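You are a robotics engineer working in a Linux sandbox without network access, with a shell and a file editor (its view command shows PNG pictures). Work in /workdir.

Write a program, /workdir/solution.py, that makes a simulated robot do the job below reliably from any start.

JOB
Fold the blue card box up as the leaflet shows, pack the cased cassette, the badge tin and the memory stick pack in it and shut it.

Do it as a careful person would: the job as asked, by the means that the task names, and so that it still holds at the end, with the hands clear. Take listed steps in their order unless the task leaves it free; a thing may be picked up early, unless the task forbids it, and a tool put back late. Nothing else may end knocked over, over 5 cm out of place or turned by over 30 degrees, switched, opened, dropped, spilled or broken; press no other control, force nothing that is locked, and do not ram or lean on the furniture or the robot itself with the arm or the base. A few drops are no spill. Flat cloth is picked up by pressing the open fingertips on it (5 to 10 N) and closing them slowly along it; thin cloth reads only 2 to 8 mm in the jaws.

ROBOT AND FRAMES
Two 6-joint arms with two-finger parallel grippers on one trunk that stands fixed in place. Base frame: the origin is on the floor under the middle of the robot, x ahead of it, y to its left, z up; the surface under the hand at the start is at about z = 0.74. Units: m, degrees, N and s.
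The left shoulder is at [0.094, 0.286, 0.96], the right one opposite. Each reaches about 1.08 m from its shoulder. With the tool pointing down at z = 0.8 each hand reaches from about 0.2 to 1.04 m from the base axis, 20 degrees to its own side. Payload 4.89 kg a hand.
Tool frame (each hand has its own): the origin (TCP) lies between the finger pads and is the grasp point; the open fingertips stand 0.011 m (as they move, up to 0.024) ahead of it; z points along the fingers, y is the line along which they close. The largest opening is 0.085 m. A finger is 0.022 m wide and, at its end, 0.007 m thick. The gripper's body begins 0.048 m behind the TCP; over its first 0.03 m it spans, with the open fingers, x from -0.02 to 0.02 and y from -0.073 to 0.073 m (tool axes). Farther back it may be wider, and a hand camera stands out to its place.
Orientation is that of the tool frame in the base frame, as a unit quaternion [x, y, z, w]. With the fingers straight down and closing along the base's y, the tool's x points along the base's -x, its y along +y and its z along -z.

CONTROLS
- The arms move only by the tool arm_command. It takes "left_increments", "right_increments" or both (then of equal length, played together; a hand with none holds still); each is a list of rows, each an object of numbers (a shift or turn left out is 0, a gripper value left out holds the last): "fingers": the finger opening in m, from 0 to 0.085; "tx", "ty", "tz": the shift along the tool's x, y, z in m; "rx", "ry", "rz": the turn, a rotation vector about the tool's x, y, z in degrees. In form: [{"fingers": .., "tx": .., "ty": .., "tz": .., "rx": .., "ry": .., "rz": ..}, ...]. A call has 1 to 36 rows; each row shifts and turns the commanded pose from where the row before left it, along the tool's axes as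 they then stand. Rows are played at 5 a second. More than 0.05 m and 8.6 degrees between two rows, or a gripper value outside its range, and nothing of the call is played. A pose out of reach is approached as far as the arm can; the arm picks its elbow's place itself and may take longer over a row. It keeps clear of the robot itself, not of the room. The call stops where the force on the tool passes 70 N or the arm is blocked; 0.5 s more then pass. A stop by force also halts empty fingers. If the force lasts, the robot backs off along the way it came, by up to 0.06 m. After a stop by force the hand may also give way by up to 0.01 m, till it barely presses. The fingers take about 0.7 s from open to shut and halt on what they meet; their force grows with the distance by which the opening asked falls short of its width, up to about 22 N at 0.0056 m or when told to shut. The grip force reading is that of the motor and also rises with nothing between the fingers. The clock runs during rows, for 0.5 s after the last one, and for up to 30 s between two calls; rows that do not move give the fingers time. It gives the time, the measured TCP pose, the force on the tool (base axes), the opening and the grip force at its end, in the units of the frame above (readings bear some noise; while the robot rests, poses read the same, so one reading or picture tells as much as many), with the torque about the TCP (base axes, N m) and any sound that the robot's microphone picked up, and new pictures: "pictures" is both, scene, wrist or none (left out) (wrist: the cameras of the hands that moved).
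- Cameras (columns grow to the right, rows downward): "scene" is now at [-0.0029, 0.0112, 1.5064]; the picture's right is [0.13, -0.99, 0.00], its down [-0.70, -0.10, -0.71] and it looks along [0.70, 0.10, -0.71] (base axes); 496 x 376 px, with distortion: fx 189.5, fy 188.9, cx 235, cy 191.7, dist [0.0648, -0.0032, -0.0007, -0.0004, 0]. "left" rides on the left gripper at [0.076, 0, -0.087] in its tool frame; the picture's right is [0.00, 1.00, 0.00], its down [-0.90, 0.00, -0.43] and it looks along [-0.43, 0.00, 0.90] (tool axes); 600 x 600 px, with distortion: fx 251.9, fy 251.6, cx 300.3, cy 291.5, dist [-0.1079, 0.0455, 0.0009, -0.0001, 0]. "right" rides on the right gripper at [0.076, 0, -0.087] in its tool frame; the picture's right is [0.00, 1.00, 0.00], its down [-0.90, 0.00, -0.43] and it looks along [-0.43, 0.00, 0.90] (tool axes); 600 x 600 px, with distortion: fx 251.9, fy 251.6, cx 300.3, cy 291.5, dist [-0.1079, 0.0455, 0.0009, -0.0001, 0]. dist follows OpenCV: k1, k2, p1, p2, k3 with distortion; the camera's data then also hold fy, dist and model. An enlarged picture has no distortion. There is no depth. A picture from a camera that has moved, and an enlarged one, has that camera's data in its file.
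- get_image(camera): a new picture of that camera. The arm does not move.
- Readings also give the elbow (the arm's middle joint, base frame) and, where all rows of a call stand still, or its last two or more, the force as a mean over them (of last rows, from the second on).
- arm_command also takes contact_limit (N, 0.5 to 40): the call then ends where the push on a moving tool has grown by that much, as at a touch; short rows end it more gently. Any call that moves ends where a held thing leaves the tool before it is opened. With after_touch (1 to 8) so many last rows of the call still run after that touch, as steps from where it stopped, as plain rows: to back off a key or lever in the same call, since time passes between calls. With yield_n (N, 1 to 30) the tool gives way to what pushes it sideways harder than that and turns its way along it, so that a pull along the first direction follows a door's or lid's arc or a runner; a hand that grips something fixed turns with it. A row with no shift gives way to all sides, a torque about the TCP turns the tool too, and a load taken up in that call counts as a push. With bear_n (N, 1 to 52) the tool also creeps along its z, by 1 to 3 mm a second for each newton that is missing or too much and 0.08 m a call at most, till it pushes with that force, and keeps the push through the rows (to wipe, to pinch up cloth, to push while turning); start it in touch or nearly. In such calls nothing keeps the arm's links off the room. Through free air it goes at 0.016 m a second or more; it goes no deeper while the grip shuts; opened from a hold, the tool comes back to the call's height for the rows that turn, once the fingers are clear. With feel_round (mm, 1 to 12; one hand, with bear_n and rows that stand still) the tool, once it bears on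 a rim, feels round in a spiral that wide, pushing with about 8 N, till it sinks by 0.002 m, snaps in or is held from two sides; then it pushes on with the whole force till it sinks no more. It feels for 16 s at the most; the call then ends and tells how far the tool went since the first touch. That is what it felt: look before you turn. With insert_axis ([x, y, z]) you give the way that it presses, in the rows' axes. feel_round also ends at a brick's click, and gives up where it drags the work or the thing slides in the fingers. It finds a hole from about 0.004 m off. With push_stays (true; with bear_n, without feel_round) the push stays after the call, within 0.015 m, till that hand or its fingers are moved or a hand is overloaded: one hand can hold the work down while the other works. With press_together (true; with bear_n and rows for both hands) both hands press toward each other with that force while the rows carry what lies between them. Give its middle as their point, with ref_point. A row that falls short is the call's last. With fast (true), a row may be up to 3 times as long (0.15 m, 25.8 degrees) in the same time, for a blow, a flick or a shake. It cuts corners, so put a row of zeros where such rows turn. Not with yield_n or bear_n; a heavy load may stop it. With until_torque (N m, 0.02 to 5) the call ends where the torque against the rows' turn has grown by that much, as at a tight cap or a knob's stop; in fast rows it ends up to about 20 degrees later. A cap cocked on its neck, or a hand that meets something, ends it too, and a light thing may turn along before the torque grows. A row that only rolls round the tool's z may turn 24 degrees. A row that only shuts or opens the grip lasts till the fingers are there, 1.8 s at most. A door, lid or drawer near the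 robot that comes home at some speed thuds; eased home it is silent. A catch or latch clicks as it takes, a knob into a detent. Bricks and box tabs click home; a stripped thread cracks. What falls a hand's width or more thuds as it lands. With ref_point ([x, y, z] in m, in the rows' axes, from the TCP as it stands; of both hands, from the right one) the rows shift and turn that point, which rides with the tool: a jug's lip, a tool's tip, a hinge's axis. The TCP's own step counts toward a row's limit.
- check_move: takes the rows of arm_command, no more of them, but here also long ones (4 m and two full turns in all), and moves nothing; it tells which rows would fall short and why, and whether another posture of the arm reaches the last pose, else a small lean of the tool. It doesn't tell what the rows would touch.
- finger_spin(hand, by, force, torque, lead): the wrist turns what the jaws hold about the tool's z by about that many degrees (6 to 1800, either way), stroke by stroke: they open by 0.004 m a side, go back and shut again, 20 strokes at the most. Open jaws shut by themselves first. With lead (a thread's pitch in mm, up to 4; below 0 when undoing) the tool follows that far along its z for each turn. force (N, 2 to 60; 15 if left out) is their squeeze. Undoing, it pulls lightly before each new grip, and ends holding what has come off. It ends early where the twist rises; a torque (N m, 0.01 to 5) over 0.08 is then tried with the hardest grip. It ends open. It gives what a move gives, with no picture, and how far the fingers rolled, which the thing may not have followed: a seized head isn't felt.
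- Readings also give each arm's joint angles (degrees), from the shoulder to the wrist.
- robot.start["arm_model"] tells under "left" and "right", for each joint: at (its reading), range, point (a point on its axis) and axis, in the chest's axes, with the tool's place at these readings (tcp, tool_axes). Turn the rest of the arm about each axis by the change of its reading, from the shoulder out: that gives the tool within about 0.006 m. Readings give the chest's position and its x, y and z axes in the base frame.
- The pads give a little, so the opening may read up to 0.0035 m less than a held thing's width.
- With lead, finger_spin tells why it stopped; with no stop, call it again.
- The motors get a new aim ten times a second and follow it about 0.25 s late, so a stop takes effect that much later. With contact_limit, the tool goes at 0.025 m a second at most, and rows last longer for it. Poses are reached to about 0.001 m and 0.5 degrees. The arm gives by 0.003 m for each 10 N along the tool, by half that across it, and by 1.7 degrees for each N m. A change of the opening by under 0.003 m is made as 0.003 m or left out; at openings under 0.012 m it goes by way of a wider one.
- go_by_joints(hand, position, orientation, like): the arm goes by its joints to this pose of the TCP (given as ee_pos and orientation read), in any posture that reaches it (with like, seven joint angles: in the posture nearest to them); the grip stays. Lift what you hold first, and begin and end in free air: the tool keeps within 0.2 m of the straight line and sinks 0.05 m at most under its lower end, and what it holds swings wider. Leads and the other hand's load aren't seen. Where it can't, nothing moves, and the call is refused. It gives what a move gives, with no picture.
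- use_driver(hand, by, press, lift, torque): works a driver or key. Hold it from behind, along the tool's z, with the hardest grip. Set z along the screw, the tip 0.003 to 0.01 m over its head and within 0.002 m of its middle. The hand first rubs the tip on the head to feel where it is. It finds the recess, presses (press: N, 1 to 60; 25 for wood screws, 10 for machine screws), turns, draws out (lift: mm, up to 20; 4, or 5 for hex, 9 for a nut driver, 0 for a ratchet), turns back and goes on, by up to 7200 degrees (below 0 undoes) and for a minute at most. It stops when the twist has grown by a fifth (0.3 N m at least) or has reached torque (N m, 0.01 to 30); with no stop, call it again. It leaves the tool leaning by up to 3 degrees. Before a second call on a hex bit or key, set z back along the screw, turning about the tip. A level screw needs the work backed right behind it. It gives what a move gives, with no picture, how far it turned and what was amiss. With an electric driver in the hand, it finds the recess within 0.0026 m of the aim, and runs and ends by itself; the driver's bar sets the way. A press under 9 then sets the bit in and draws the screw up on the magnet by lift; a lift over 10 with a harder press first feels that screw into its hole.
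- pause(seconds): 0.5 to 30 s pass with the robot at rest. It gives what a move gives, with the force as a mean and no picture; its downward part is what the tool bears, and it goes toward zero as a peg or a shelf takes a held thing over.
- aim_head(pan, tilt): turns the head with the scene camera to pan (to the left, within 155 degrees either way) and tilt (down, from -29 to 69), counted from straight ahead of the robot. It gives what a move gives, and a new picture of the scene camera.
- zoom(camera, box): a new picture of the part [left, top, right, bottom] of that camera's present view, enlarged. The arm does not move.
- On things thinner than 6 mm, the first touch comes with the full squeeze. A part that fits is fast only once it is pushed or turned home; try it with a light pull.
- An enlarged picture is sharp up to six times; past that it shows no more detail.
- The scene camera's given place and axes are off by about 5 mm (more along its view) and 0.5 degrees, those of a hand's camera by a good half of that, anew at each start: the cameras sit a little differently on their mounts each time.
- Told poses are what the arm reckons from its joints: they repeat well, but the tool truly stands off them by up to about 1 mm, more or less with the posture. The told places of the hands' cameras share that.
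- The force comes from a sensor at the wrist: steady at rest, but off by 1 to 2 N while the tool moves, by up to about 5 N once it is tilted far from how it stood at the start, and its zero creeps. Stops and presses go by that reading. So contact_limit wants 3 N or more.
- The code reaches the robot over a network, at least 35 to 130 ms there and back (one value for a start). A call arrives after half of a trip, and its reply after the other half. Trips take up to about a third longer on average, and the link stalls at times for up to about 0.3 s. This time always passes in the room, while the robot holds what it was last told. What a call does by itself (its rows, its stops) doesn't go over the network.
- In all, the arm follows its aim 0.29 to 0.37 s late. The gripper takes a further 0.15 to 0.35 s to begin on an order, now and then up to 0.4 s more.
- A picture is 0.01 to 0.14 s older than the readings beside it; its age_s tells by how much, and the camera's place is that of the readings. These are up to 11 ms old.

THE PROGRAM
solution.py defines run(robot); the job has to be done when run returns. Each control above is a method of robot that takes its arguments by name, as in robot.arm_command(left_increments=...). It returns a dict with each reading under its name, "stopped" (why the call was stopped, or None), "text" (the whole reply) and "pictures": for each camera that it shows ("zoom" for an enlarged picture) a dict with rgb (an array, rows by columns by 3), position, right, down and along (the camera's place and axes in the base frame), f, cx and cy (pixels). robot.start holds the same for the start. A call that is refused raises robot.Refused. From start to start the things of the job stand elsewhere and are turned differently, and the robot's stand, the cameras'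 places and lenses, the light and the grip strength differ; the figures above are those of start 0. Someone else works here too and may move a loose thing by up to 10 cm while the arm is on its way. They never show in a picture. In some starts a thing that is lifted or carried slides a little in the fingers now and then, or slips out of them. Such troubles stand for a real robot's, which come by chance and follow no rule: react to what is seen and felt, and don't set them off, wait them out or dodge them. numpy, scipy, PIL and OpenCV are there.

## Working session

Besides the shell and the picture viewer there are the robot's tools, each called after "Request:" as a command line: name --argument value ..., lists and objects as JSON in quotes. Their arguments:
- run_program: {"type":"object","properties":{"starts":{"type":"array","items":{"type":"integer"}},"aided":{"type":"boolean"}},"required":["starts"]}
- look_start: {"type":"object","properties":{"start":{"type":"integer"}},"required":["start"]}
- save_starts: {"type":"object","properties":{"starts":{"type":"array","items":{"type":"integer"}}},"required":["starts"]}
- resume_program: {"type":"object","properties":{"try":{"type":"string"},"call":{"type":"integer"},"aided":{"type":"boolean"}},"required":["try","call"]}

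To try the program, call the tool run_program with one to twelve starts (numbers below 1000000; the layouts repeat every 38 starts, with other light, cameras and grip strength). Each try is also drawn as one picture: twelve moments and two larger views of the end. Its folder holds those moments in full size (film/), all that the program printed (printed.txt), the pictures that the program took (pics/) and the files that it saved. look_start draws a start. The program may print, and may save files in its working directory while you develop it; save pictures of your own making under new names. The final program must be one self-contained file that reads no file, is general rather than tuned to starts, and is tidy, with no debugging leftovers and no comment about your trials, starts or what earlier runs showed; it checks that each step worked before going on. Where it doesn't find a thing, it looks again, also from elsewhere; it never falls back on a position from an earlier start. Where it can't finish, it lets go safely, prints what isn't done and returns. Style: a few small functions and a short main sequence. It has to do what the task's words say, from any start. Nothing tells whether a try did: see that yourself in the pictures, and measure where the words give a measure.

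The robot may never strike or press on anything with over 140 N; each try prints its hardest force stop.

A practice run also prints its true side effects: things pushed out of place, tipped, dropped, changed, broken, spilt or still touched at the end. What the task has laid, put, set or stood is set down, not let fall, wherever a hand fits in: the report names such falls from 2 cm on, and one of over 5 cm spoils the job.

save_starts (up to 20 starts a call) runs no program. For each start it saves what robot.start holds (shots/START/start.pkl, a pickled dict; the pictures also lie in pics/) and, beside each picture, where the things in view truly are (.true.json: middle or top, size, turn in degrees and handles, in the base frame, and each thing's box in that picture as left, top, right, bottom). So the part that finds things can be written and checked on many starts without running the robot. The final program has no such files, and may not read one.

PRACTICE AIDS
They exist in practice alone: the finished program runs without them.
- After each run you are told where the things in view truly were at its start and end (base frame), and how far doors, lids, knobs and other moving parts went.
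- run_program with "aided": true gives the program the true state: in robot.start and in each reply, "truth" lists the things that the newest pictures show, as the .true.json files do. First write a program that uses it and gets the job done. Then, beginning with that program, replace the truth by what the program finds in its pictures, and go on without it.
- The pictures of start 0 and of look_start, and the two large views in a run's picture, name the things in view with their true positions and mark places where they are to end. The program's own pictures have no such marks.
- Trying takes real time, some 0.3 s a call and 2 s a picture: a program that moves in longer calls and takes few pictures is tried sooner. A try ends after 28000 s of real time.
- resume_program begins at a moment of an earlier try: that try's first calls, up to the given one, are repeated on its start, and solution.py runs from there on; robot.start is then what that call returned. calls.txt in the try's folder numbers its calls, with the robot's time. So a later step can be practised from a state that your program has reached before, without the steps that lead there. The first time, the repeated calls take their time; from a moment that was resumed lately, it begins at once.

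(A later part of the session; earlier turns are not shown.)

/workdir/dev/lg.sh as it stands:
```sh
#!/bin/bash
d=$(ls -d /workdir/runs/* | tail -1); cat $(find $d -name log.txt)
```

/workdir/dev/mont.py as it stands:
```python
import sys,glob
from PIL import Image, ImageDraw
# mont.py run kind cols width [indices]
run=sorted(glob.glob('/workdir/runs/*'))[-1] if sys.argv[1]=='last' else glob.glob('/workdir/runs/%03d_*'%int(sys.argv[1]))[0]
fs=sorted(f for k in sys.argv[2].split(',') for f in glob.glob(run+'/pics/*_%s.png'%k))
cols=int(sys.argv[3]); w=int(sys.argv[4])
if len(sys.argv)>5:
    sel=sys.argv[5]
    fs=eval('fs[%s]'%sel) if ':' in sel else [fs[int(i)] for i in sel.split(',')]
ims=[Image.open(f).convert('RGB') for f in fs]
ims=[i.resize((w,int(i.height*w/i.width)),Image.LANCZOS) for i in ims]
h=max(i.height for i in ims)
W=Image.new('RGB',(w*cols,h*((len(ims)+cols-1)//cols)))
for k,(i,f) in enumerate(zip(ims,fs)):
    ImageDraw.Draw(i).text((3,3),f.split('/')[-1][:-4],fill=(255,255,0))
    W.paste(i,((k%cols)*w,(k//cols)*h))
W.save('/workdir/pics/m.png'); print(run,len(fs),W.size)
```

Request:
run_program --starts '[17]' --aided true

```text
start 17: the program ran to its end; ended at 265 s after 75 calls; force stops 0; side effects: none; picture: runs/013_start17/film.png
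truly, at the start (base frame, m): blue card box middle [0.678, -0.099, 0.741], turned -88.0 degrees; cased cassette middle [0.809, 0.136, 0.775], turned 17.0 degrees; blue card box inside top [0.68, -0.099, 0.743], turned -88.0 degrees; badge tin middle [0.535, 0.109, 0.749], turned 157.0 degrees; memory stick pack middle [0.674, 0.143, 0.748], turned -160.0 degrees; blue card box right front ear middle [0.579, -0.221, 0.741], turned to -0.0 degrees (shut 90.0, open 0.0); cover nut middle [0.704, 0.44, 0.855], turned -90.0 degrees; tape echo mix knob middle [0.65, 0.356, 0.778], turned to 135.0 degrees (shut 0.0, open 270.0); blue card box wall top middle [0.553, -0.103, 0.741], turned to -0.0 degrees (shut 90.0, open 0.0); blue card box front wall middle [0.579, -0.102, 0.741], turned to -0.0 degrees (shut 90.0, open 0.0); blue card box inner wall middle [0.527, -0.103, 0.741], turned to 0.0 degrees (shut 90.0, open 0.0); head cover middle [0.704, 0.44, 0.827], turned -90.0 degrees; blue card box right side middle [0.681, -0.218, 0.741], turned to 0.0 degrees (shut 90.0, open 0.0); tape echo repeat knob middle [0.65, 0.398, 0.778], turned to 135.0 degrees (shut 0.0, open 270.0); tape echo time knob middle [0.65, 0.44, 0.778], turned to 135.0 degrees (shut 0.0, open 270.0); blue card box left front ear middle [0.573, 0.017, 0.741], turned to -0.0 degrees (shut 90.0, open 0.0)
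truly, at the end (base frame, m): blue card box middle [0.629, -0.111, 0.741], turned -87.0 degrees; cased cassette middle [0.809, 0.136, 0.775], turned 17.0 degrees; blue card box inside top [0.631, -0.111, 0.743], turned -87.0 degrees; badge tin middle [0.535, 0.109, 0.749], turned 157.0 degrees; memory stick pack middle [0.674, 0.143, 0.748], turned -160.0 degrees; blue card box left side middle [0.624, -0.008, 0.763], turned to 74.2 degrees (shut 90.0, open 0.0); blue card box right side middle [0.634, -0.213, 0.763], turned to 75.2 degrees (shut 90.0, open 0.0); blue card box right front ear middle [0.554, -0.19, 0.77], turned to 78.2 degrees (shut 90.0, open 0.0); blue card box right back ear middle [0.711, -0.185, 0.77], turned to 78.2 degrees (shut 90.0, open 0.0); blue card box left back ear middle [0.698, -0.029, 0.77], turned to 90.2 degrees (shut 90.0, open 0.0); blue card box left front ear middle [0.552, -0.039, 0.771], turned to 89.3 degrees (shut 90.0, open 0.0); blue card box back wall middle [0.728, -0.106, 0.742], turned to 0.0 degrees (shut 90.0, open 0.0); blue card box front wall middle [0.53, -0.116, 0.742], turned to 0.1 degrees (shut 90.0, open 0.0); blue card box wall top middle [0.504, -0.117, 0.742], turned to -0.0 degrees (shut 90.0, open 0.0); blue card box inner wall middle [0.479, -0.118, 0.742], turned to -0.0 degrees (shut 90.0, open 0.0); blue card box lid middle [0.822, -0.101, 0.742], turned to -0.0 degrees (shut 90.0, open 0.0)
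truly, parts that move: blue card box right front ear turns from 90 (shut) to 0 (open) degrees: -0 at the start, -1.3 to 152.4 on the way, 78.2 at the end; tape echo mix knob turns from 0 (shut) to 270 (open) degrees: 135 at the start, 135 to 135 on the way, 135 at the end; blue card box wall top turns from 90 (shut) to 0 (open) degrees: -0 at the start, -0 to -0 on the way, -0 at the end; blue card box front wall turns from 90 (shut) to 0 (open) degrees: -0 at the start, -0 to 0.1 on the way, 0.1 at the end; blue card box inner wall turns from 90 (shut) to 0 (open) degrees: 0 at the start, 0 to 0 on the way, -0 at the end; blue card box right side turns from 90 (shut) to 0 (open) degrees: 0 at the start, 0 to 134.9 on the way, 75.2 at the end; tape echo repeat knob turns from 0 (shut) to 270 (open) degrees: 135 at the start, 135 to 135 on the way, 135 at the end; tape echo time knob turns from 0 (shut) to 270 (open) degrees: 135 at the start, 135 to 135 on the way, 135 at the end
```

```bash
cd /workdir; dev/lg.sh; python3 dev/mont.py last zoom 4 330 1,4,5,7,9,10,12,14
```

```text
 | ([0.678, -0.099, 0.741], -88.0, 0) 
press L[-351.6,-66.5,199.3]F[0.8,0.1,0.0]w85 R[0.2,30.8,2.6]F[0.6,-3.9,9.0]w86
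dragged L[-365.1,-9.5,199.1]F[0.5,0.1,0.0]w85 R[0.3,32.0,2.4]F[-0.8,3.7,7.5]w86
dragged | ([0.626, -0.111, 0.741], -87.0, 0) 
hold L[-34.5,0.6,5.6]F[-4.3,-6.6,38.9]w86 R[163.5,0.3,0.2]F[-0.8,0.0,1.4]w0
push 21 L[-34.7,0.7,5.5]F[-5.1,-6.0,38.8]w86 R[151.5,0.3,0.3]F[19.2,0.6,1.2]w0
lifted L[-35.6,1.1,5.5]F[-7.3,-4.7,37.8]w86 R[132.9,0.9,36.9]F[14.1,-2.5,13.7]w0
over L[-35.5,1.2,5.5]F[-6.5,-5.2,38.1]w86 R[81.6,0.3,24.9]F[2.6,-0.4,4.2]w0
over | ([0.627, -0.11, 0.741], -87.0, 0) rs=134
held L[-35.2,1.9,5.4]F[-5.0,-3.5,37.8]w86 R[81.8,0.4,24.6]F[2.7,0.4,3.5]w0
free | ([0.627, -0.11, 0.741], -87.0, 0) rbe=-1 rfe=-1 rs=80
hold L[-162.0,0.1,-0.2]F[-0.3,-0.5,1.6]w0 R[34.8,0.9,5.6]F[-0.3,-10.8,41.5]w86
push 21 L[-151.0,1.1,-0.1]F[-20.7,0.2,4.0]w0 R[35.9,1.3,5.4]F[3.4,-8.4,40.6]w86
lifted L[-128.0,0.9,32.5]F[-6.2,0.2,3.1]w0 R[36.5,1.7,5.3]F[4.9,-7.4,40.5]w86
over L[-81.1,0.5,24.5]F[-5.9,0.4,3.6]w0 R[36.4,1.9,5.3]F[4.4,-6.7,40.5]w86
over | ([0.628, -0.112, 0.741], -87.0, 0) lbe=-1 lfe=-1 ls=135 rbe=-1 rfe=-1 rs=80
held L[-80.9,1.1,24.3]F[-4.5,0.7,3.6]w0 R[36.3,2.6,5.2]F[4.3,-4.8,39.9]w86
free | ([0.629, -0.111, 0.741], -87.0, 0) lbe=-1 lfe=-1 ls=80 rbe=-1 rfe=-1 rs=80
hold L[-40.4,1.1,5.9]F[-1.4,-3.1,13.5]w86 R[129.4,-109.9,89.8]F[-0.5,-0.7,0.3]w0
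over L[-40.4,1.3,5.9]F[-1.7,-2.5,13.9]w86 R[74.6,-53.1,19.8]F[-0.6,-0.8,0.0]w0
over | ([0.629, -0.111, 0.741], -87.0, 0) lbe=-1 lfe=-1 ls=80 rbe=-1 rfe=152 rs=73
back | ([0.629, -0.111, 0.741], -87.0, 0) lbe=-1 lfe=-1 ls=80 rbe=-1 rfe=78 rs=73
over L[-40.3,1.5,5.9]F[-1.5,-1.6,13.6]w86 R[74.2,53.2,19.7]F[-1.3,-0.1,0.7]w0
over | ([0.629, -0.111, 0.741], -87.0, 0) lbe=-1 lfe=-1 ls=80 rbe=152 rfe=78 rs=75
back | ([0.629, -0.111, 0.741], -87.0, 0) lbe=-1 lfe=-1 ls=80 rbe=78 rfe=78 rs=75
free | ([0.629, -0.111, 0.741], -87.0, 0) lbe=-1 lfe=-1 ls=80 rbe=78 rfe=78 rs=75
hold L[-129.3,-110.4,89.7]F[0.6,-0.2,0.2]w0 R[39.2,0.6,5.9]F[0.7,-4.4,13.5]w86
over L[-74.4,-53.5,20.0]F[1.1,-0.9,0.8]w0 R[39.2,0.9,5.9]F[1.0,-3.3,13.4]w86
over | ([0.629, -0.111, 0.741], -87.0, 0) lbe=-1 lfe=150 ls=74 rbe=78 rfe=78 rs=75
back | ([0.629, -0.111, 0.741], -87.0, 0) lbe=-1 lfe=89 ls=74 rbe=78 rfe=78 rs=75
over L[-74.0,52.9,19.9]F[1.2,0.5,-0.1]w0 R[39.3,1.0,5.9]F[0.4,-1.6,13.7]w86
over | ([0.629, -0.111, 0.741], -87.0, 0) lbe=151 lfe=89 ls=74 rbe=78 rfe=78 rs=75
back | ([0.629, -0.111, 0.741], -87.0, 0) lbe=90 lfe=89 ls=74 rbe=78 rfe=78 rs=75
free | ([0.629, -0.111, 0.741], -87.0, 0) lbe=90 lfe=89 ls=74 rbe=78 rfe=78 rs=75
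blue card box left side [-97.   0.   1.]
blue card box right side [96. -0.  1.]
blue card box right front ear [102. -73.  24.]
blue card box right back ear [103.  73.  24.]
blue card box left back ear [-102.   73.   24.]
blue card box left front ear [-103.  -73.   24.]
blue card box back wall [ 0. 77.  1.]
blue card box front wall [  0. -76.   1.]
blue card box wall top [  -0. -121.    2.]
blue card box inner wall [  -1. -128.    2.]
blue card box lid [  0. 122.   2.]
/workdir/runs/013_start17 8 (1320, 498)
```

View /workdir/pics/m.png

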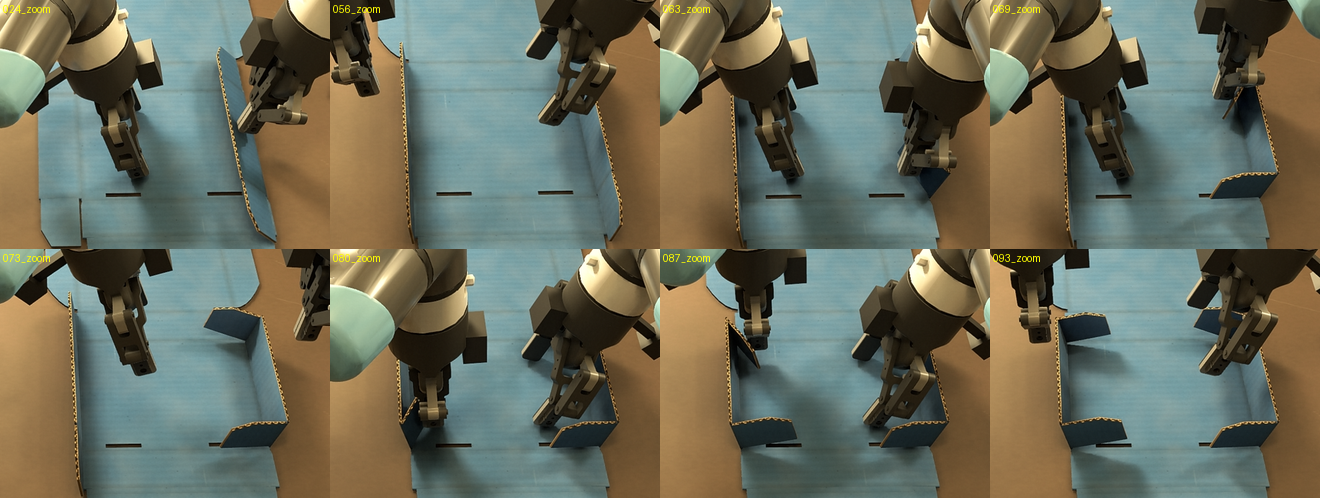

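```bash
cd /workdir; ls; ls dev runs; cat dev/mk.sh dev/lg.sh; cat dev/lib0.py; cat dev/f1.py; cat dev/e9.py
```

```text
dev
pics
runs
shots
solution.py
start0
summ.py
dev:
e1.py
e2.py
e3.py
e4.py
e5.py
e6.py
e7.py
e8.py
e9.py
f1.py
lg.sh
lib0.py
mk.sh
mont.py
vis0.py

runs:
002_start0
003_start0
004_start0
005_start17
006_start17
007_start17
008_start17
009_start17
010_start17
011_start17
012_start17
013_start17
#!/bin/bash
cd /workdir/dev; (cat "$@"; echo; echo 'run=quiet(run)') > ../solution.py
#!/bin/bash
d=$(ls -d /workdir/runs/* | tail -1); cat $(find $d -name log.txt)
import numpy as np, pickle, json
import cv2
from scipy.spatial.transform import Rotation as Rot
np.set_printoptions(precision=4, suppress=True, linewidth=200)
def rv(axis, deg):
    a=np.array(axis,float); return Rot.from_rotvec(a/np.linalg.norm(a)*np.radians(deg)).as_matrix()
DOWN=np.diag([-1.,1,-1])
X,Y,Z=np.eye(3)
class Rig:
    def __init__(s, robot):
        s.robot=robot; s.last=robot.start
        s.cmd={h:s.meas(h) for h in ('left','right')}
    def meas(s,h):
        return np.array(s.last[h+'_ee_pos'],float), Rot.from_quat(s.last[h+'_orientation']).as_matrix()
    def force(s,h): return np.array(s.last[h+'_wrist_force'])
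    def rows(s,start,ways,n):
        p,R=start; out=[]
        for (q,Q,f),k in zip(ways,n):
            d=Rot.from_matrix(R.T@Q).as_rotvec()
            step=Rot.from_rotvec(d/k).as_matrix()
            for i in range(k):
                t=R.T@((q-p)/(k-i)); r=np.degrees(d/k)
                row=dict(tx=t[0],ty=t[1],tz=t[2],rx=r[0],ry=r[1],rz=r[2])
                row={a:float(b) for a,b in row.items()}
                if f is not None: row['fingers']=float(f)
                out.append(row); p=p+R@t; R=R@step
        return out
    def move(s,left=None,right=None,step=0.04,turn=8,pics='none',**kw):
        W={h:w for h,w in (('left',left),('right',right)) if w is not None}
        for h in W:
            w=W[h]
            if isinstance(w,tuple): w=[w]
            full=[];p,R=s.cmd[h]
            for x in w:
                x=tuple(x)+(None,)*(3-len(x))
                p=np.array(x[0],float) if x[0] is not None else p
                R=x[1] if x[1] is not None else R
                full.append((p,R,x[2]))
            W[h]=full
        m=max(len(w) for w in W.values())
        for h in W: W[h]+= [W[h][-1]]*(m-len(W[h]))
        n=np.ones(m,int)
        for h in W:
            p,R=s.cmd[h]
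            for i,(q,Q,f) in enumerate(W[h]):
                n[i]=max(n[i],np.ceil(np.linalg.norm(q-p)/step-1e-6),np.ceil(np.degrees(Rot.from_matrix(R.T@Q).magnitude())/turn-1e-6))
                p,R=q,Q
        rows={h:s.rows(s.cmd[h],W[h],n) for h in W}
        N=int(n.sum())
        for a in range(0,N,36):
            s.last=s.robot.arm_command(pictures=pics if a+36>=N else 'none',**{h+'_increments':rows[h][a:a+36] for h in W},**kw)
            if s.last['stopped']:
                txt=s.last['stopped']; print('   stopped:',txt[:90])
                for h in W:
                    m=s.meas(h)
                    if "row's line" in txt:
                        k=a+int(txt.split('row ')[1].split()[0].strip(':'))-1
                        p,R=s.cmd[h]
                        for row in rows[h][:k]:
                            p=p+R@[row['tx'],row['ty'],row['tz']]; R=R@Rot.from_rotvec([row['rx'],row['ry'],row['rz']],degrees=True).as_matrix()
                        d=R@[rows[h][k][x] for x in ('tx','ty','tz')]
                        if d@d>1e-12: p=p+d*((m[0]-p)@d)/(d@d)
                        m=(p,R)
                    s.cmd[h]=m
                return s.last
        for h in W: s.cmd[h]=W[h][-1][:2]
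        return s.last
    def show(s,tag=''):
        for h in ('left','right'):
            p,R=s.meas(h)
            print(tag,h[0],'t',s.last['time_s'],'p',p,'err',(p-s.cmd[h][0])*1000,'ang %.1f'%np.degrees(Rot.from_matrix(R.T@s.cmd[h][1]).magnitude()),'F',s.force(h),'w',s.last[h+'_width'],'q',s.last[h+'_joint angles'])
TIP=0.024
def proj(c,P):
    d=np.array(P)-np.array(c['position'])
    z=d@np.array(c['along']); x=d@np.array(c['right'])/z; y=d@np.array(c['down'])/z
    if c.get('dist') is not None:
        k1,k2,p1,p2,k3=c['dist']; r=x*x+y*y; g=1+r*(k1+r*(k2+r*k3))
        x,y=x*g+2*p1*x*y+p2*(r+2*x*x), y*g+p1*(r+2*y*y)+2*p2*x*y
    return np.stack([c['f']*x+c['cx'],c.get('fy',c['f'])*y+c['cy']],-1)
SHORT=lambda n:''.join(w[0] for w in n[14:].split()) if len(n[14:].split())>1 else n[14:]
class Dev(Rig):
    def __init__(s,robot):
        Rig.__init__(s,robot); s.scene=robot.get_image(camera='scene')['pictures']['scene']; s.o=None
        s.true(robot.start)
    def true(s,r,tag=''):
        T={t['name']:t for t in r.get('truth',[])}; s.T=T
        b=T.get('blue card box')
        if b and s.o is None: s.frame(b['centre'],b['yaw'])
        print(tag,'|',(b['centre'],b['yaw'],b['tilt']) if b else None,' '.join('%s=%d'%(SHORT(n),t['now']) for n,t in sorted(T.items()) if n.startswith('blue card box') and abs(t.get('now',0))>0.9))
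        return T
    def frame(s,c,yaw):
        s.o=np.array([c[0],c[1],0.74]); s.B=rv(Z,yaw)
    def snap(s,tag='',w=45,at=(0,0,20)):
        u,v=proj(s.scene,s.P(*at))
        r=s.robot.zoom(camera='scene',box=[int(u-w),int(v-w*.76),int(u+w),int(v+w*.76)])
        return s.true(r,tag)
    def P(s,u,v,h): return s.o+s.B@np.array([u,v,h])/1000
    def tool(s,spin=0,lean=0,toward=0):
        """spin: turn about vertical (0: camera on the -v side); lean: hand's back leans toward azimuth 'toward' (0=+u)"""
        ax=rv(Z,toward)@Y
        return s.B@rv(ax,lean)@rv(Z,spin+90)@DOWN
    def tip(s,u,v,h,R,f=None,d=TIP): return (s.P(u,v,h)-R[:,2]*d,R,f)
    def where(s,h,d=TIP):
        p,R=s.meas(h); return s.B.T@(p+R[:,2]*d-s.o)*1000
    def st(s,tag=''):
        f=lambda v:','.join('%.1f'%x for x in v)
        print(tag,*['%s[%s]F[%s]w%.0f'%(h[0].upper(),f(s.where(h,TIP-0.013*(s.last[h+'_width']>0.08))),f(s.B.T@s.force(h)),s.last[h+'_width']*1000) for h in ('left','right')],*[l for l in s.last['text'].split('\n') if 'sound' in l or 'hear' in l])
    def bear(s,h,n,rows=5):
        s.last=s.robot.arm_command(bear_n=n,push_stays=True,pictures='none',**{h+'_increments':[{}]*rows}); s.cmd[h]=s.meas(h); s.st('bear')
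    def ang(s,name):
        t=s.T.get('blue card box '+name); return t['now'] if t else None

def quiet(fn):
    def run(robot):
        import sys,io
        o=sys.stdout; sys.stdout=open('log.txt','w')
        try: fn(robot)
        except Exception:
            import traceback; traceback.print_exc(file=sys.stdout); traceback.print_exc(file=o)
        finally:
            sys.stdout.close(); sys.stdout=o
    return run
cosd=lambda a:np.cos(np.radians(a)); sind=lambda a:np.sin(np.radians(a))
HAND={1:'right',-1:'left'}
OPEN=0.011
def refit(g):
    b=g.T['blue card box']; yaw=b['yaw']
    P={n[14:]:np.array(t['pivot']) for n,t in g.T.items() if n.startswith('blue card box ') and 'pivot' in t}
    if 'left side' in P and 'right side' in P:
        d=P['right side']-P['left side']; yaw=(yaw+np.degrees(np.arctan2(d[1],d[0])))/2
    g.frame(b['centre'],yaw)
def hold(g,t):
    while t>0: g.last=g.robot.pause(seconds=min(t,30)); t-=30
def drag(g,c,yaw,at=(0,30)):
    R=g.tool(0)
    g.move(right=g.tip(*at,90,R,0.085,OPEN)); g.move(right=g.tip(*at,8,R,None,OPEN)); g.move(right=g.tip(*at,-2,R,None,OPEN),step=0.003); g.st('press')
    g.frame(c,yaw); R=g.tool(0)
    g.move(right=g.tip(*at,-2,R,None,OPEN),step=0.012,turn=4); g.st('dragged')
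    g.move(right=g.tip(*at,90,R,None,OPEN)); g.move(right=g.tip(160,0,120,g.tool(90),None,OPEN)); g.snap('dragged',w=60); refit(g)
def fold_side(g,s,over=139,wait=30):
    W,H=HAND[s],HAND[-s]
    mv=lambda w=None,h=None,**k:g.move(**{W:w,H:h},**k)
    out=0 if s>0 else 180
    RH=g.tool(-90*s,20,out+180); RW=g.tool(90*s)
    mv(g.tip(s*163,0,90,RW,0),g.tip(-s*35,0,90,RH,0.085,0.011))
    mv(g.tip(s*163,0,4,RW,0),g.tip(-s*35,0,10,RH,0.085,0.011))
    mv(g.tip(s*163,0,0,RW),g.tip(-s*35,0,-12,RH,0.085,0.011),step=0.003); g.st('hold')
    F=21;u=152-F/2.7
    mv(g.tip(s*u,0,0,RW),step=0.003)
    f=s*(g.B.T@g.force(W))[0]; u+=(f-F)/2.7
    mv(g.tip(s*u,0,0,RW),step=0.003); g.st('push %d'%F)
    e=s*g.where(W)[0]; pre=e-u; L=45
    mv([g.tip(s*(e-L+(L-pre)*cosd(a)),0,(L-pre)*sind(a),RW) for a in range(3,58,3)]); g.st('lifted')
    mv([g.tip(s*(e-L+(L+3)*cosd(50)),0,(L)*sind(50),RW),g.tip(s*160,0,33,RW)],step=0.005)
    hu=e-10.3-45
    R2=g.tool(90*s,15,out)
    corner=lambda u,z:g.tip(s*(u+10.6),0,z-2.8,R2)
    mv([corner(147,7.5)],step=0.01)
    path=[corner(hu+45*cosd(a)+1.5*sind(a)-10*sind(15),1.5+45*sind(a)-1.5*cosd(a)-10*cosd(15)) for a in range(22,76,6)]
    arc=lambda a:corner(hu+35*cosd(a)+1.5*sind(a),1.5+35*sind(a)-1.5*cosd(a))
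    mv(path+[arc(a) for a in np.linspace(78,over,10)]); g.st('over'); g.snap('over',w=40)
    hold(g,wait); g.st('held')
    mv([arc(a) for a in np.linspace(over,60,8)])
    mv(corner(130,90)); mv(None,g.tip(-s*35,0,10,RH,0.085,0.011),step=0.005); mv(None,g.tip(-s*35,0,90,RH,0.085,0.011))
    g.snap('free',w=40); refit(g)
def fold_ears(g,s,over=160,wait=5):
    W,H=HAND[s],HAND[-s]
    mv=lambda w=None,h=None,**k:g.move(**{W:w,H:h},**k)
    out=0 if s>0 else 180
    RH=g.tool(-90*s,20,out+180); RW=g.tool(90*s,5,out)
    mv(g.tip(s*130,-110,90,RW,0),g.tip(-s*40,0,90,RH,0.085,0.011))
    mv(None,g.tip(-s*40,0,10,RH,0.085,0.011))
    mv(None,g.tip(-s*40,0,0,RH,0.085,0.011),step=0.003); g.st('hold')
    for e in (-1,1):
        def arc(a,z=20):
            d=np.array([-sind(a),cosd(a)]); n=np.array([cosd(a),sind(a)])
            c=np.array([99,73.5])+34*d+1.5*n+np.array([10.5*np.clip(n[0]*3,-1,1),11*np.clip(n[1]*3,-1,1)])
            return g.tip(s*c[0],e*c[1],z,RW)
        mv([arc(-25,70),arc(-25)])
        mv([arc(a) for a in np.linspace(-25,over,22)]); g.st('over'); g.snap('over',w=40); hold(g,wait)
        mv([arc(a) for a in np.linspace(over,65,8)]+[arc(65,70)]); g.snap('back',w=40)
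    mv(g.tip(s*130,0,90,RW),g.tip(-s*35,0,90,RH,0.085,0.011))
    g.snap('free',w=40); refit(g)
def run(robot):
    g=Dev(robot)
    g.move(left=([0.6,0.25,0.95],DOWN))
    drag(g,(0.609,-0.115),-90)
    fold_side(g,1,wait=30); fold_side(g,-1,wait=90); fold_ears(g,1,wait=0); fold_ears(g,-1,wait=10)
    for n,t in g.T.items():
        if 'pivot' in t and 'box' in n: print(n,np.round(g.B.T@(np.array(t['pivot'])-g.o)*1000))
```

```bash
cd /workdir; cat dev/mont.py dev/vis0.py; ls runs/013_start17 runs/013_start17/film; cat runs/013_start17/calls.txt | tail -20
```

```text
import sys,glob
from PIL import Image, ImageDraw
# mont.py run kind cols width [indices]
run=sorted(glob.glob('/workdir/runs/*'))[-1] if sys.argv[1]=='last' else glob.glob('/workdir/runs/%03d_*'%int(sys.argv[1]))[0]
fs=sorted(f for k in sys.argv[2].split(',') for f in glob.glob(run+'/pics/*_%s.png'%k))
cols=int(sys.argv[3]); w=int(sys.argv[4])
if len(sys.argv)>5:
    sel=sys.argv[5]
    fs=eval('fs[%s]'%sel) if ':' in sel else [fs[int(i)] for i in sel.split(',')]
ims=[Image.open(f).convert('RGB') for f in fs]
ims=[i.resize((w,int(i.height*w/i.width)),Image.LANCZOS) for i in ims]
h=max(i.height for i in ims)
W=Image.new('RGB',(w*cols,h*((len(ims)+cols-1)//cols)))
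for k,(i,f) in enumerate(zip(ims,fs)):
    ImageDraw.Draw(i).text((3,3),f.split('/')[-1][:-4],fill=(255,255,0))
    W.paste(i,((k%cols)*w,(k//cols)*h))
W.save('/workdir/pics/m.png'); print(run,len(fs),W.size)
import numpy as np, cv2, json
from PIL import Image
def load(path):
    c=json.load(open(path+'.json')); c['rgb']=np.array(Image.open(path+'.png').convert('RGB')); return c
def project(c,P):
    d=P-np.array(c['position'])
    z=d@np.array(c['along']); x=d@np.array(c['right'])/z; y=d@np.array(c['down'])/z
    if c.get('dist') is not None:
        k1,k2,p1,p2,k3=c['dist']; r=x*x+y*y; g=1+r*(k1+r*(k2+r*k3))
        x,y=x*g+2*p1*x*y+p2*(r+2*x*x), y*g+p1*(r+2*y*y)+2*p2*x*y
    return np.stack([c['f']*x+c['cx'],c.get('fy',c['f'])*y+c['cy']],-1)
def rect(c,o,yaw,z,ur,vr,res):
    u=np.array([np.cos(np.radians(yaw)),np.sin(np.radians(yaw)),0]); v=np.array([-u[1],u[0],0])
    U,V=np.meshgrid(np.arange(ur[0],ur[1],res),np.arange(vr[1],vr[0],-res))
    P=np.array([o[0],o[1],z])+U[...,None]*u+V[...,None]*v
    m=project(c,P).astype(np.float32)
    return cv2.remap(c['rgb'],m[...,0],m[...,1],cv2.INTER_LINEAR)
def grid(im,ur,vr,res,st=0.01):
    im=im.copy(); o=im.copy()
    for k in range(int(np.ceil(ur[0]/st)),int(ur[1]/st)+1):
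        x=int(round((k*st-ur[0])/res)); cv2.line(o,(x,0),(x,im.shape[0]),(255,255,0) if k%5 else (255,0,0),1)
        if k%2==0: cv2.putText(im,str(k*10),(x-12,12),0,0.4,(255,255,255),1);cv2.putText(o,str(k*10),(x-12,12),0,0.4,(255,255,255),1)
    for k in range(int(np.ceil(vr[0]/st)),int(vr[1]/st)+1):
        y=int(round((vr[1]-k*st)/res)); cv2.line(o,(0,y),(im.shape[1],y),(255,255,0) if k%5 else (255,0,0),1)
        if k%2==0: cv2.putText(im,str(k*10),(0,y+4),0,0.4,(255,255,255),1);cv2.putText(o,str(k*10),(0,y+4),0,0.4,(255,255,255),1)
    return cv2.addWeighted(im,0.8,o,0.2,0)
runs/013_start17:
calls.txt
film
film.png
log.txt
pics
printed.txt
solution.py

runs/013_start17/film:
00_0s.png
01_6s.png
02_20s.png
03_27s.png
04_66s.png
05_79s.png
06_94s.png
07_155s.png
08_197s.png
09_209s.png
10_240s.png
11_265s.png
56 216.8 s zoom
57 218.2 s arm_command
58 218.2 s zoom
59 220.6 s arm_command
60 221.6 s arm_command
61 223.1 s arm_command
62 224.3 s arm_command
63 229.4 s arm_command
64 229.4 s zoom
65 240.0 s pause
66 242.7 s arm_command
67 242.7 s zoom
68 244.8 s arm_command
69 249.8 s arm_command
70 249.9 s zoom
71 260.4 s pause
72 263.1 s arm_command
73 263.1 s zoom
74 265.3 s arm_command
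75 265.3 s zoom
```

View /workdir/runs/013_start17/film.png

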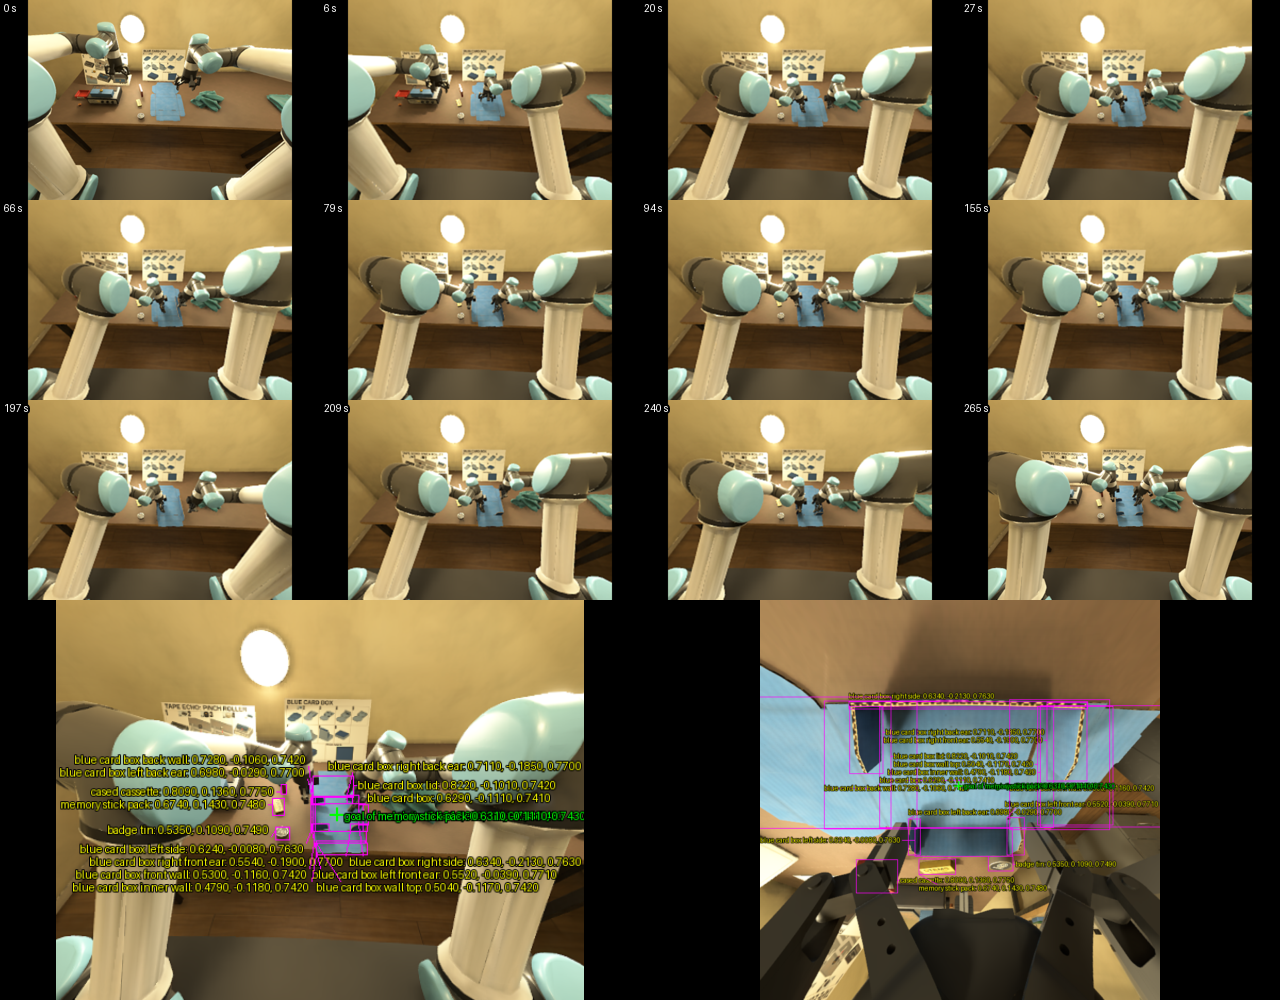

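```bash
cd /workdir; cat runs/013_start17/log.txt; cat runs/013_start17/printed.txt; ls pics; ls start0 start0/pics
```

```text
 | ([0.678, -0.099, 0.741], -88.0, 0) 
press L[-351.6,-66.5,199.3]F[0.8,0.1,0.0]w85 R[0.2,30.8,2.6]F[0.6,-3.9,9.0]w86
dragged L[-365.1,-9.5,199.1]F[0.5,0.1,0.0]w85 R[0.3,32.0,2.4]F[-0.8,3.7,7.5]w86
dragged | ([0.626, -0.111, 0.741], -87.0, 0) 
hold L[-34.5,0.6,5.6]F[-4.3,-6.6,38.9]w86 R[163.5,0.3,0.2]F[-0.8,0.0,1.4]w0
push 21 L[-34.7,0.7,5.5]F[-5.1,-6.0,38.8]w86 R[151.5,0.3,0.3]F[19.2,0.6,1.2]w0
lifted L[-35.6,1.1,5.5]F[-7.3,-4.7,37.8]w86 R[132.9,0.9,36.9]F[14.1,-2.5,13.7]w0
over L[-35.5,1.2,5.5]F[-6.5,-5.2,38.1]w86 R[81.6,0.3,24.9]F[2.6,-0.4,4.2]w0
over | ([0.627, -0.11, 0.741], -87.0, 0) rs=134
held L[-35.2,1.9,5.4]F[-5.0,-3.5,37.8]w86 R[81.8,0.4,24.6]F[2.7,0.4,3.5]w0
free | ([0.627, -0.11, 0.741], -87.0, 0) rbe=-1 rfe=-1 rs=80
hold L[-162.0,0.1,-0.2]F[-0.3,-0.5,1.6]w0 R[34.8,0.9,5.6]F[-0.3,-10.8,41.5]w86
push 21 L[-151.0,1.1,-0.1]F[-20.7,0.2,4.0]w0 R[35.9,1.3,5.4]F[3.4,-8.4,40.6]w86
lifted L[-128.0,0.9,32.5]F[-6.2,0.2,3.1]w0 R[36.5,1.7,5.3]F[4.9,-7.4,40.5]w86
over L[-81.1,0.5,24.5]F[-5.9,0.4,3.6]w0 R[36.4,1.9,5.3]F[4.4,-6.7,40.5]w86
over | ([0.628, -0.112, 0.741], -87.0, 0) lbe=-1 lfe=-1 ls=135 rbe=-1 rfe=-1 rs=80
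held L[-80.9,1.1,24.3]F[-4.5,0.7,3.6]w0 R[36.3,2.6,5.2]F[4.3,-4.8,39.9]w86
free | ([0.629, -0.111, 0.741], -87.0, 0) lbe=-1 lfe=-1 ls=80 rbe=-1 rfe=-1 rs=80
hold L[-40.4,1.1,5.9]F[-1.4,-3.1,13.5]w86 R[129.4,-109.9,89.8]F[-0.5,-0.7,0.3]w0
over L[-40.4,1.3,5.9]F[-1.7,-2.5,13.9]w86 R[74.6,-53.1,19.8]F[-0.6,-0.8,0.0]w0
over | ([0.629, -0.111, 0.741], -87.0, 0) lbe=-1 lfe=-1 ls=80 rbe=-1 rfe=152 rs=73
back | ([0.629, -0.111, 0.741], -87.0, 0) lbe=-1 lfe=-1 ls=80 rbe=-1 rfe=78 rs=73
over L[-40.3,1.5,5.9]F[-1.5,-1.6,13.6]w86 R[74.2,53.2,19.7]F[-1.3,-0.1,0.7]w0
over | ([0.629, -0.111, 0.741], -87.0, 0) lbe=-1 lfe=-1 ls=80 rbe=152 rfe=78 rs=75
back | ([0.629, -0.111, 0.741], -87.0, 0) lbe=-1 lfe=-1 ls=80 rbe=78 rfe=78 rs=75
free | ([0.629, -0.111, 0.741], -87.0, 0) lbe=-1 lfe=-1 ls=80 rbe=78 rfe=78 rs=75
hold L[-129.3,-110.4,89.7]F[0.6,-0.2,0.2]w0 R[39.2,0.6,5.9]F[0.7,-4.4,13.5]w86
over L[-74.4,-53.5,20.0]F[1.1,-0.9,0.8]w0 R[39.2,0.9,5.9]F[1.0,-3.3,13.4]w86
over | ([0.629, -0.111, 0.741], -87.0, 0) lbe=-1 lfe=150 ls=74 rbe=78 rfe=78 rs=75
back | ([0.629, -0.111, 0.741], -87.0, 0) lbe=-1 lfe=89 ls=74 rbe=78 rfe=78 rs=75
over L[-74.0,52.9,19.9]F[1.2,0.5,-0.1]w0 R[39.3,1.0,5.9]F[0.4,-1.6,13.7]w86
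over | ([0.629, -0.111, 0.741], -87.0, 0) lbe=151 lfe=89 ls=74 rbe=78 rfe=78 rs=75
back | ([0.629, -0.111, 0.741], -87.0, 0) lbe=90 lfe=89 ls=74 rbe=78 rfe=78 rs=75
free | ([0.629, -0.111, 0.741], -87.0, 0) lbe=90 lfe=89 ls=74 rbe=78 rfe=78 rs=75
blue card box left side [-97.   0.   1.]
blue card box right side [96. -0.  1.]
blue card box right front ear [102. -73.  24.]
blue card box right back ear [103.  73.  24.]
blue card box left back ear [-102.   73.   24.]
blue card box left front ear [-103.  -73.   24.]
blue card box back wall [ 0. 77.  1.]
blue card box front wall [  0. -76.   1.]
blue card box wall top [  -0. -121.    2.]
blue card box inner wall [  -1. -128.    2.]
blue card box lid [  0. 122.   2.]
m.png
m1.png
m2.png
start0:
pics

start0/pics:
000_left.json
000_left.png
000_right.json
000_right.png
000_scene.json
000_scene.png
```

```bash
cd /workdir; ls runs/002_start0/pics runs/003_start0/pics | head -60; cat dev/e1.py; cat dev/e2.py
```

```text
runs/002_start0/pics:
000_left.json
000_left.png
000_right.json
000_right.png
000_scene.json
000_scene.png
001_zoom.json
001_zoom.png
002_zoom.json
002_zoom.png
003_zoom.json
003_zoom.png
004_zoom.json
004_zoom.png
005_zoom.json
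005_zoom.png

runs/003_start0/pics:
000_left.json
000_left.png
000_right.json
000_right.png
000_scene.json
000_scene.png
002_right.json
002_right.png
003_zoom.json
003_zoom.png
004_right.json
004_right.png
006_right.json
006_right.png
def run(robot):
    g=Rig(robot)
    g.move(left=([0.55,0.45,1.05],DOWN))
    R=rv(Y,-65)@DOWN
    r=g.move(right=([0.86,-0.09,0.97],R,0.085),pics='wrist'); g.show()
    for b in ([370,215,470,315],[290,215,390,315],[210,215,310,315],[390,180,490,280],[310,180,410,280],[240,180,340,280],[375,120,475,220]):
        robot.zoom(camera='right',box=b)
    for x,y,z in ((0.74,0.0,0.95),(0.84,-0.09,0.95),(0.92,-0.15,0.93)):
        r=g.move(right=([x,y,z],DOWN),pics='wrist'); g.show()
        robot.zoom(camera='right',box=[130,20,470,360])
    print(json.dumps([t for t in r['truth'] if 'box' in t['name']]))
def run(robot):
    g=Dev(robot)
    g.snap('start')
    RL=g.tool(0,20,180); RR=g.tool(0,0,0)
    g.move(left=g.tip(-20,0,60,RL,0),right=g.tip(158,0,60,RR,0)); g.show()
    g.move(left=g.tip(-20,0,12,RL,0),right=g.tip(158,0,8,RR,0)); g.st()
    r=g.move(right=g.tip(158,0,-8,RR),step=0.002,contact_limit=3); g.st('touch'); print(r['text'])
    z0=g.where('right')[2]
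    r=g.move(left=g.tip(-20,0,-8,RL),step=0.002,contact_limit=5); g.st('touch')
    w=g.where('left')
    g.move(left=g.tip(w[0],w[1],w[2]-3,RL),right=g.tip(158,0,z0+1,RR)); g.st('press')
    g.move(right=g.tip(158,0,z0+1,RR)); g.st('rest')
    g.move(right=g.tip(140,0,z0+1,RR),step=0.002,contact_limit=4); g.st('edge')
    u0=g.where('right')[0]
    g.snap('edge')
    L=46
    for a in (5,10,20,30,45,60):
        g.move(right=g.tip(u0-1.5-L*(1-np.cos(np.radians(a))),0,z0+1+L*np.sin(np.radians(min(a,40))),RR),step=0.004); g.st(a)
        g.snap(a)
```

```bash
cd /workdir; python3 dev/mont.py 3 zoom 1 1000 0
```

```text
/workdir/runs/003_start0 1 (1000, 1000)
```

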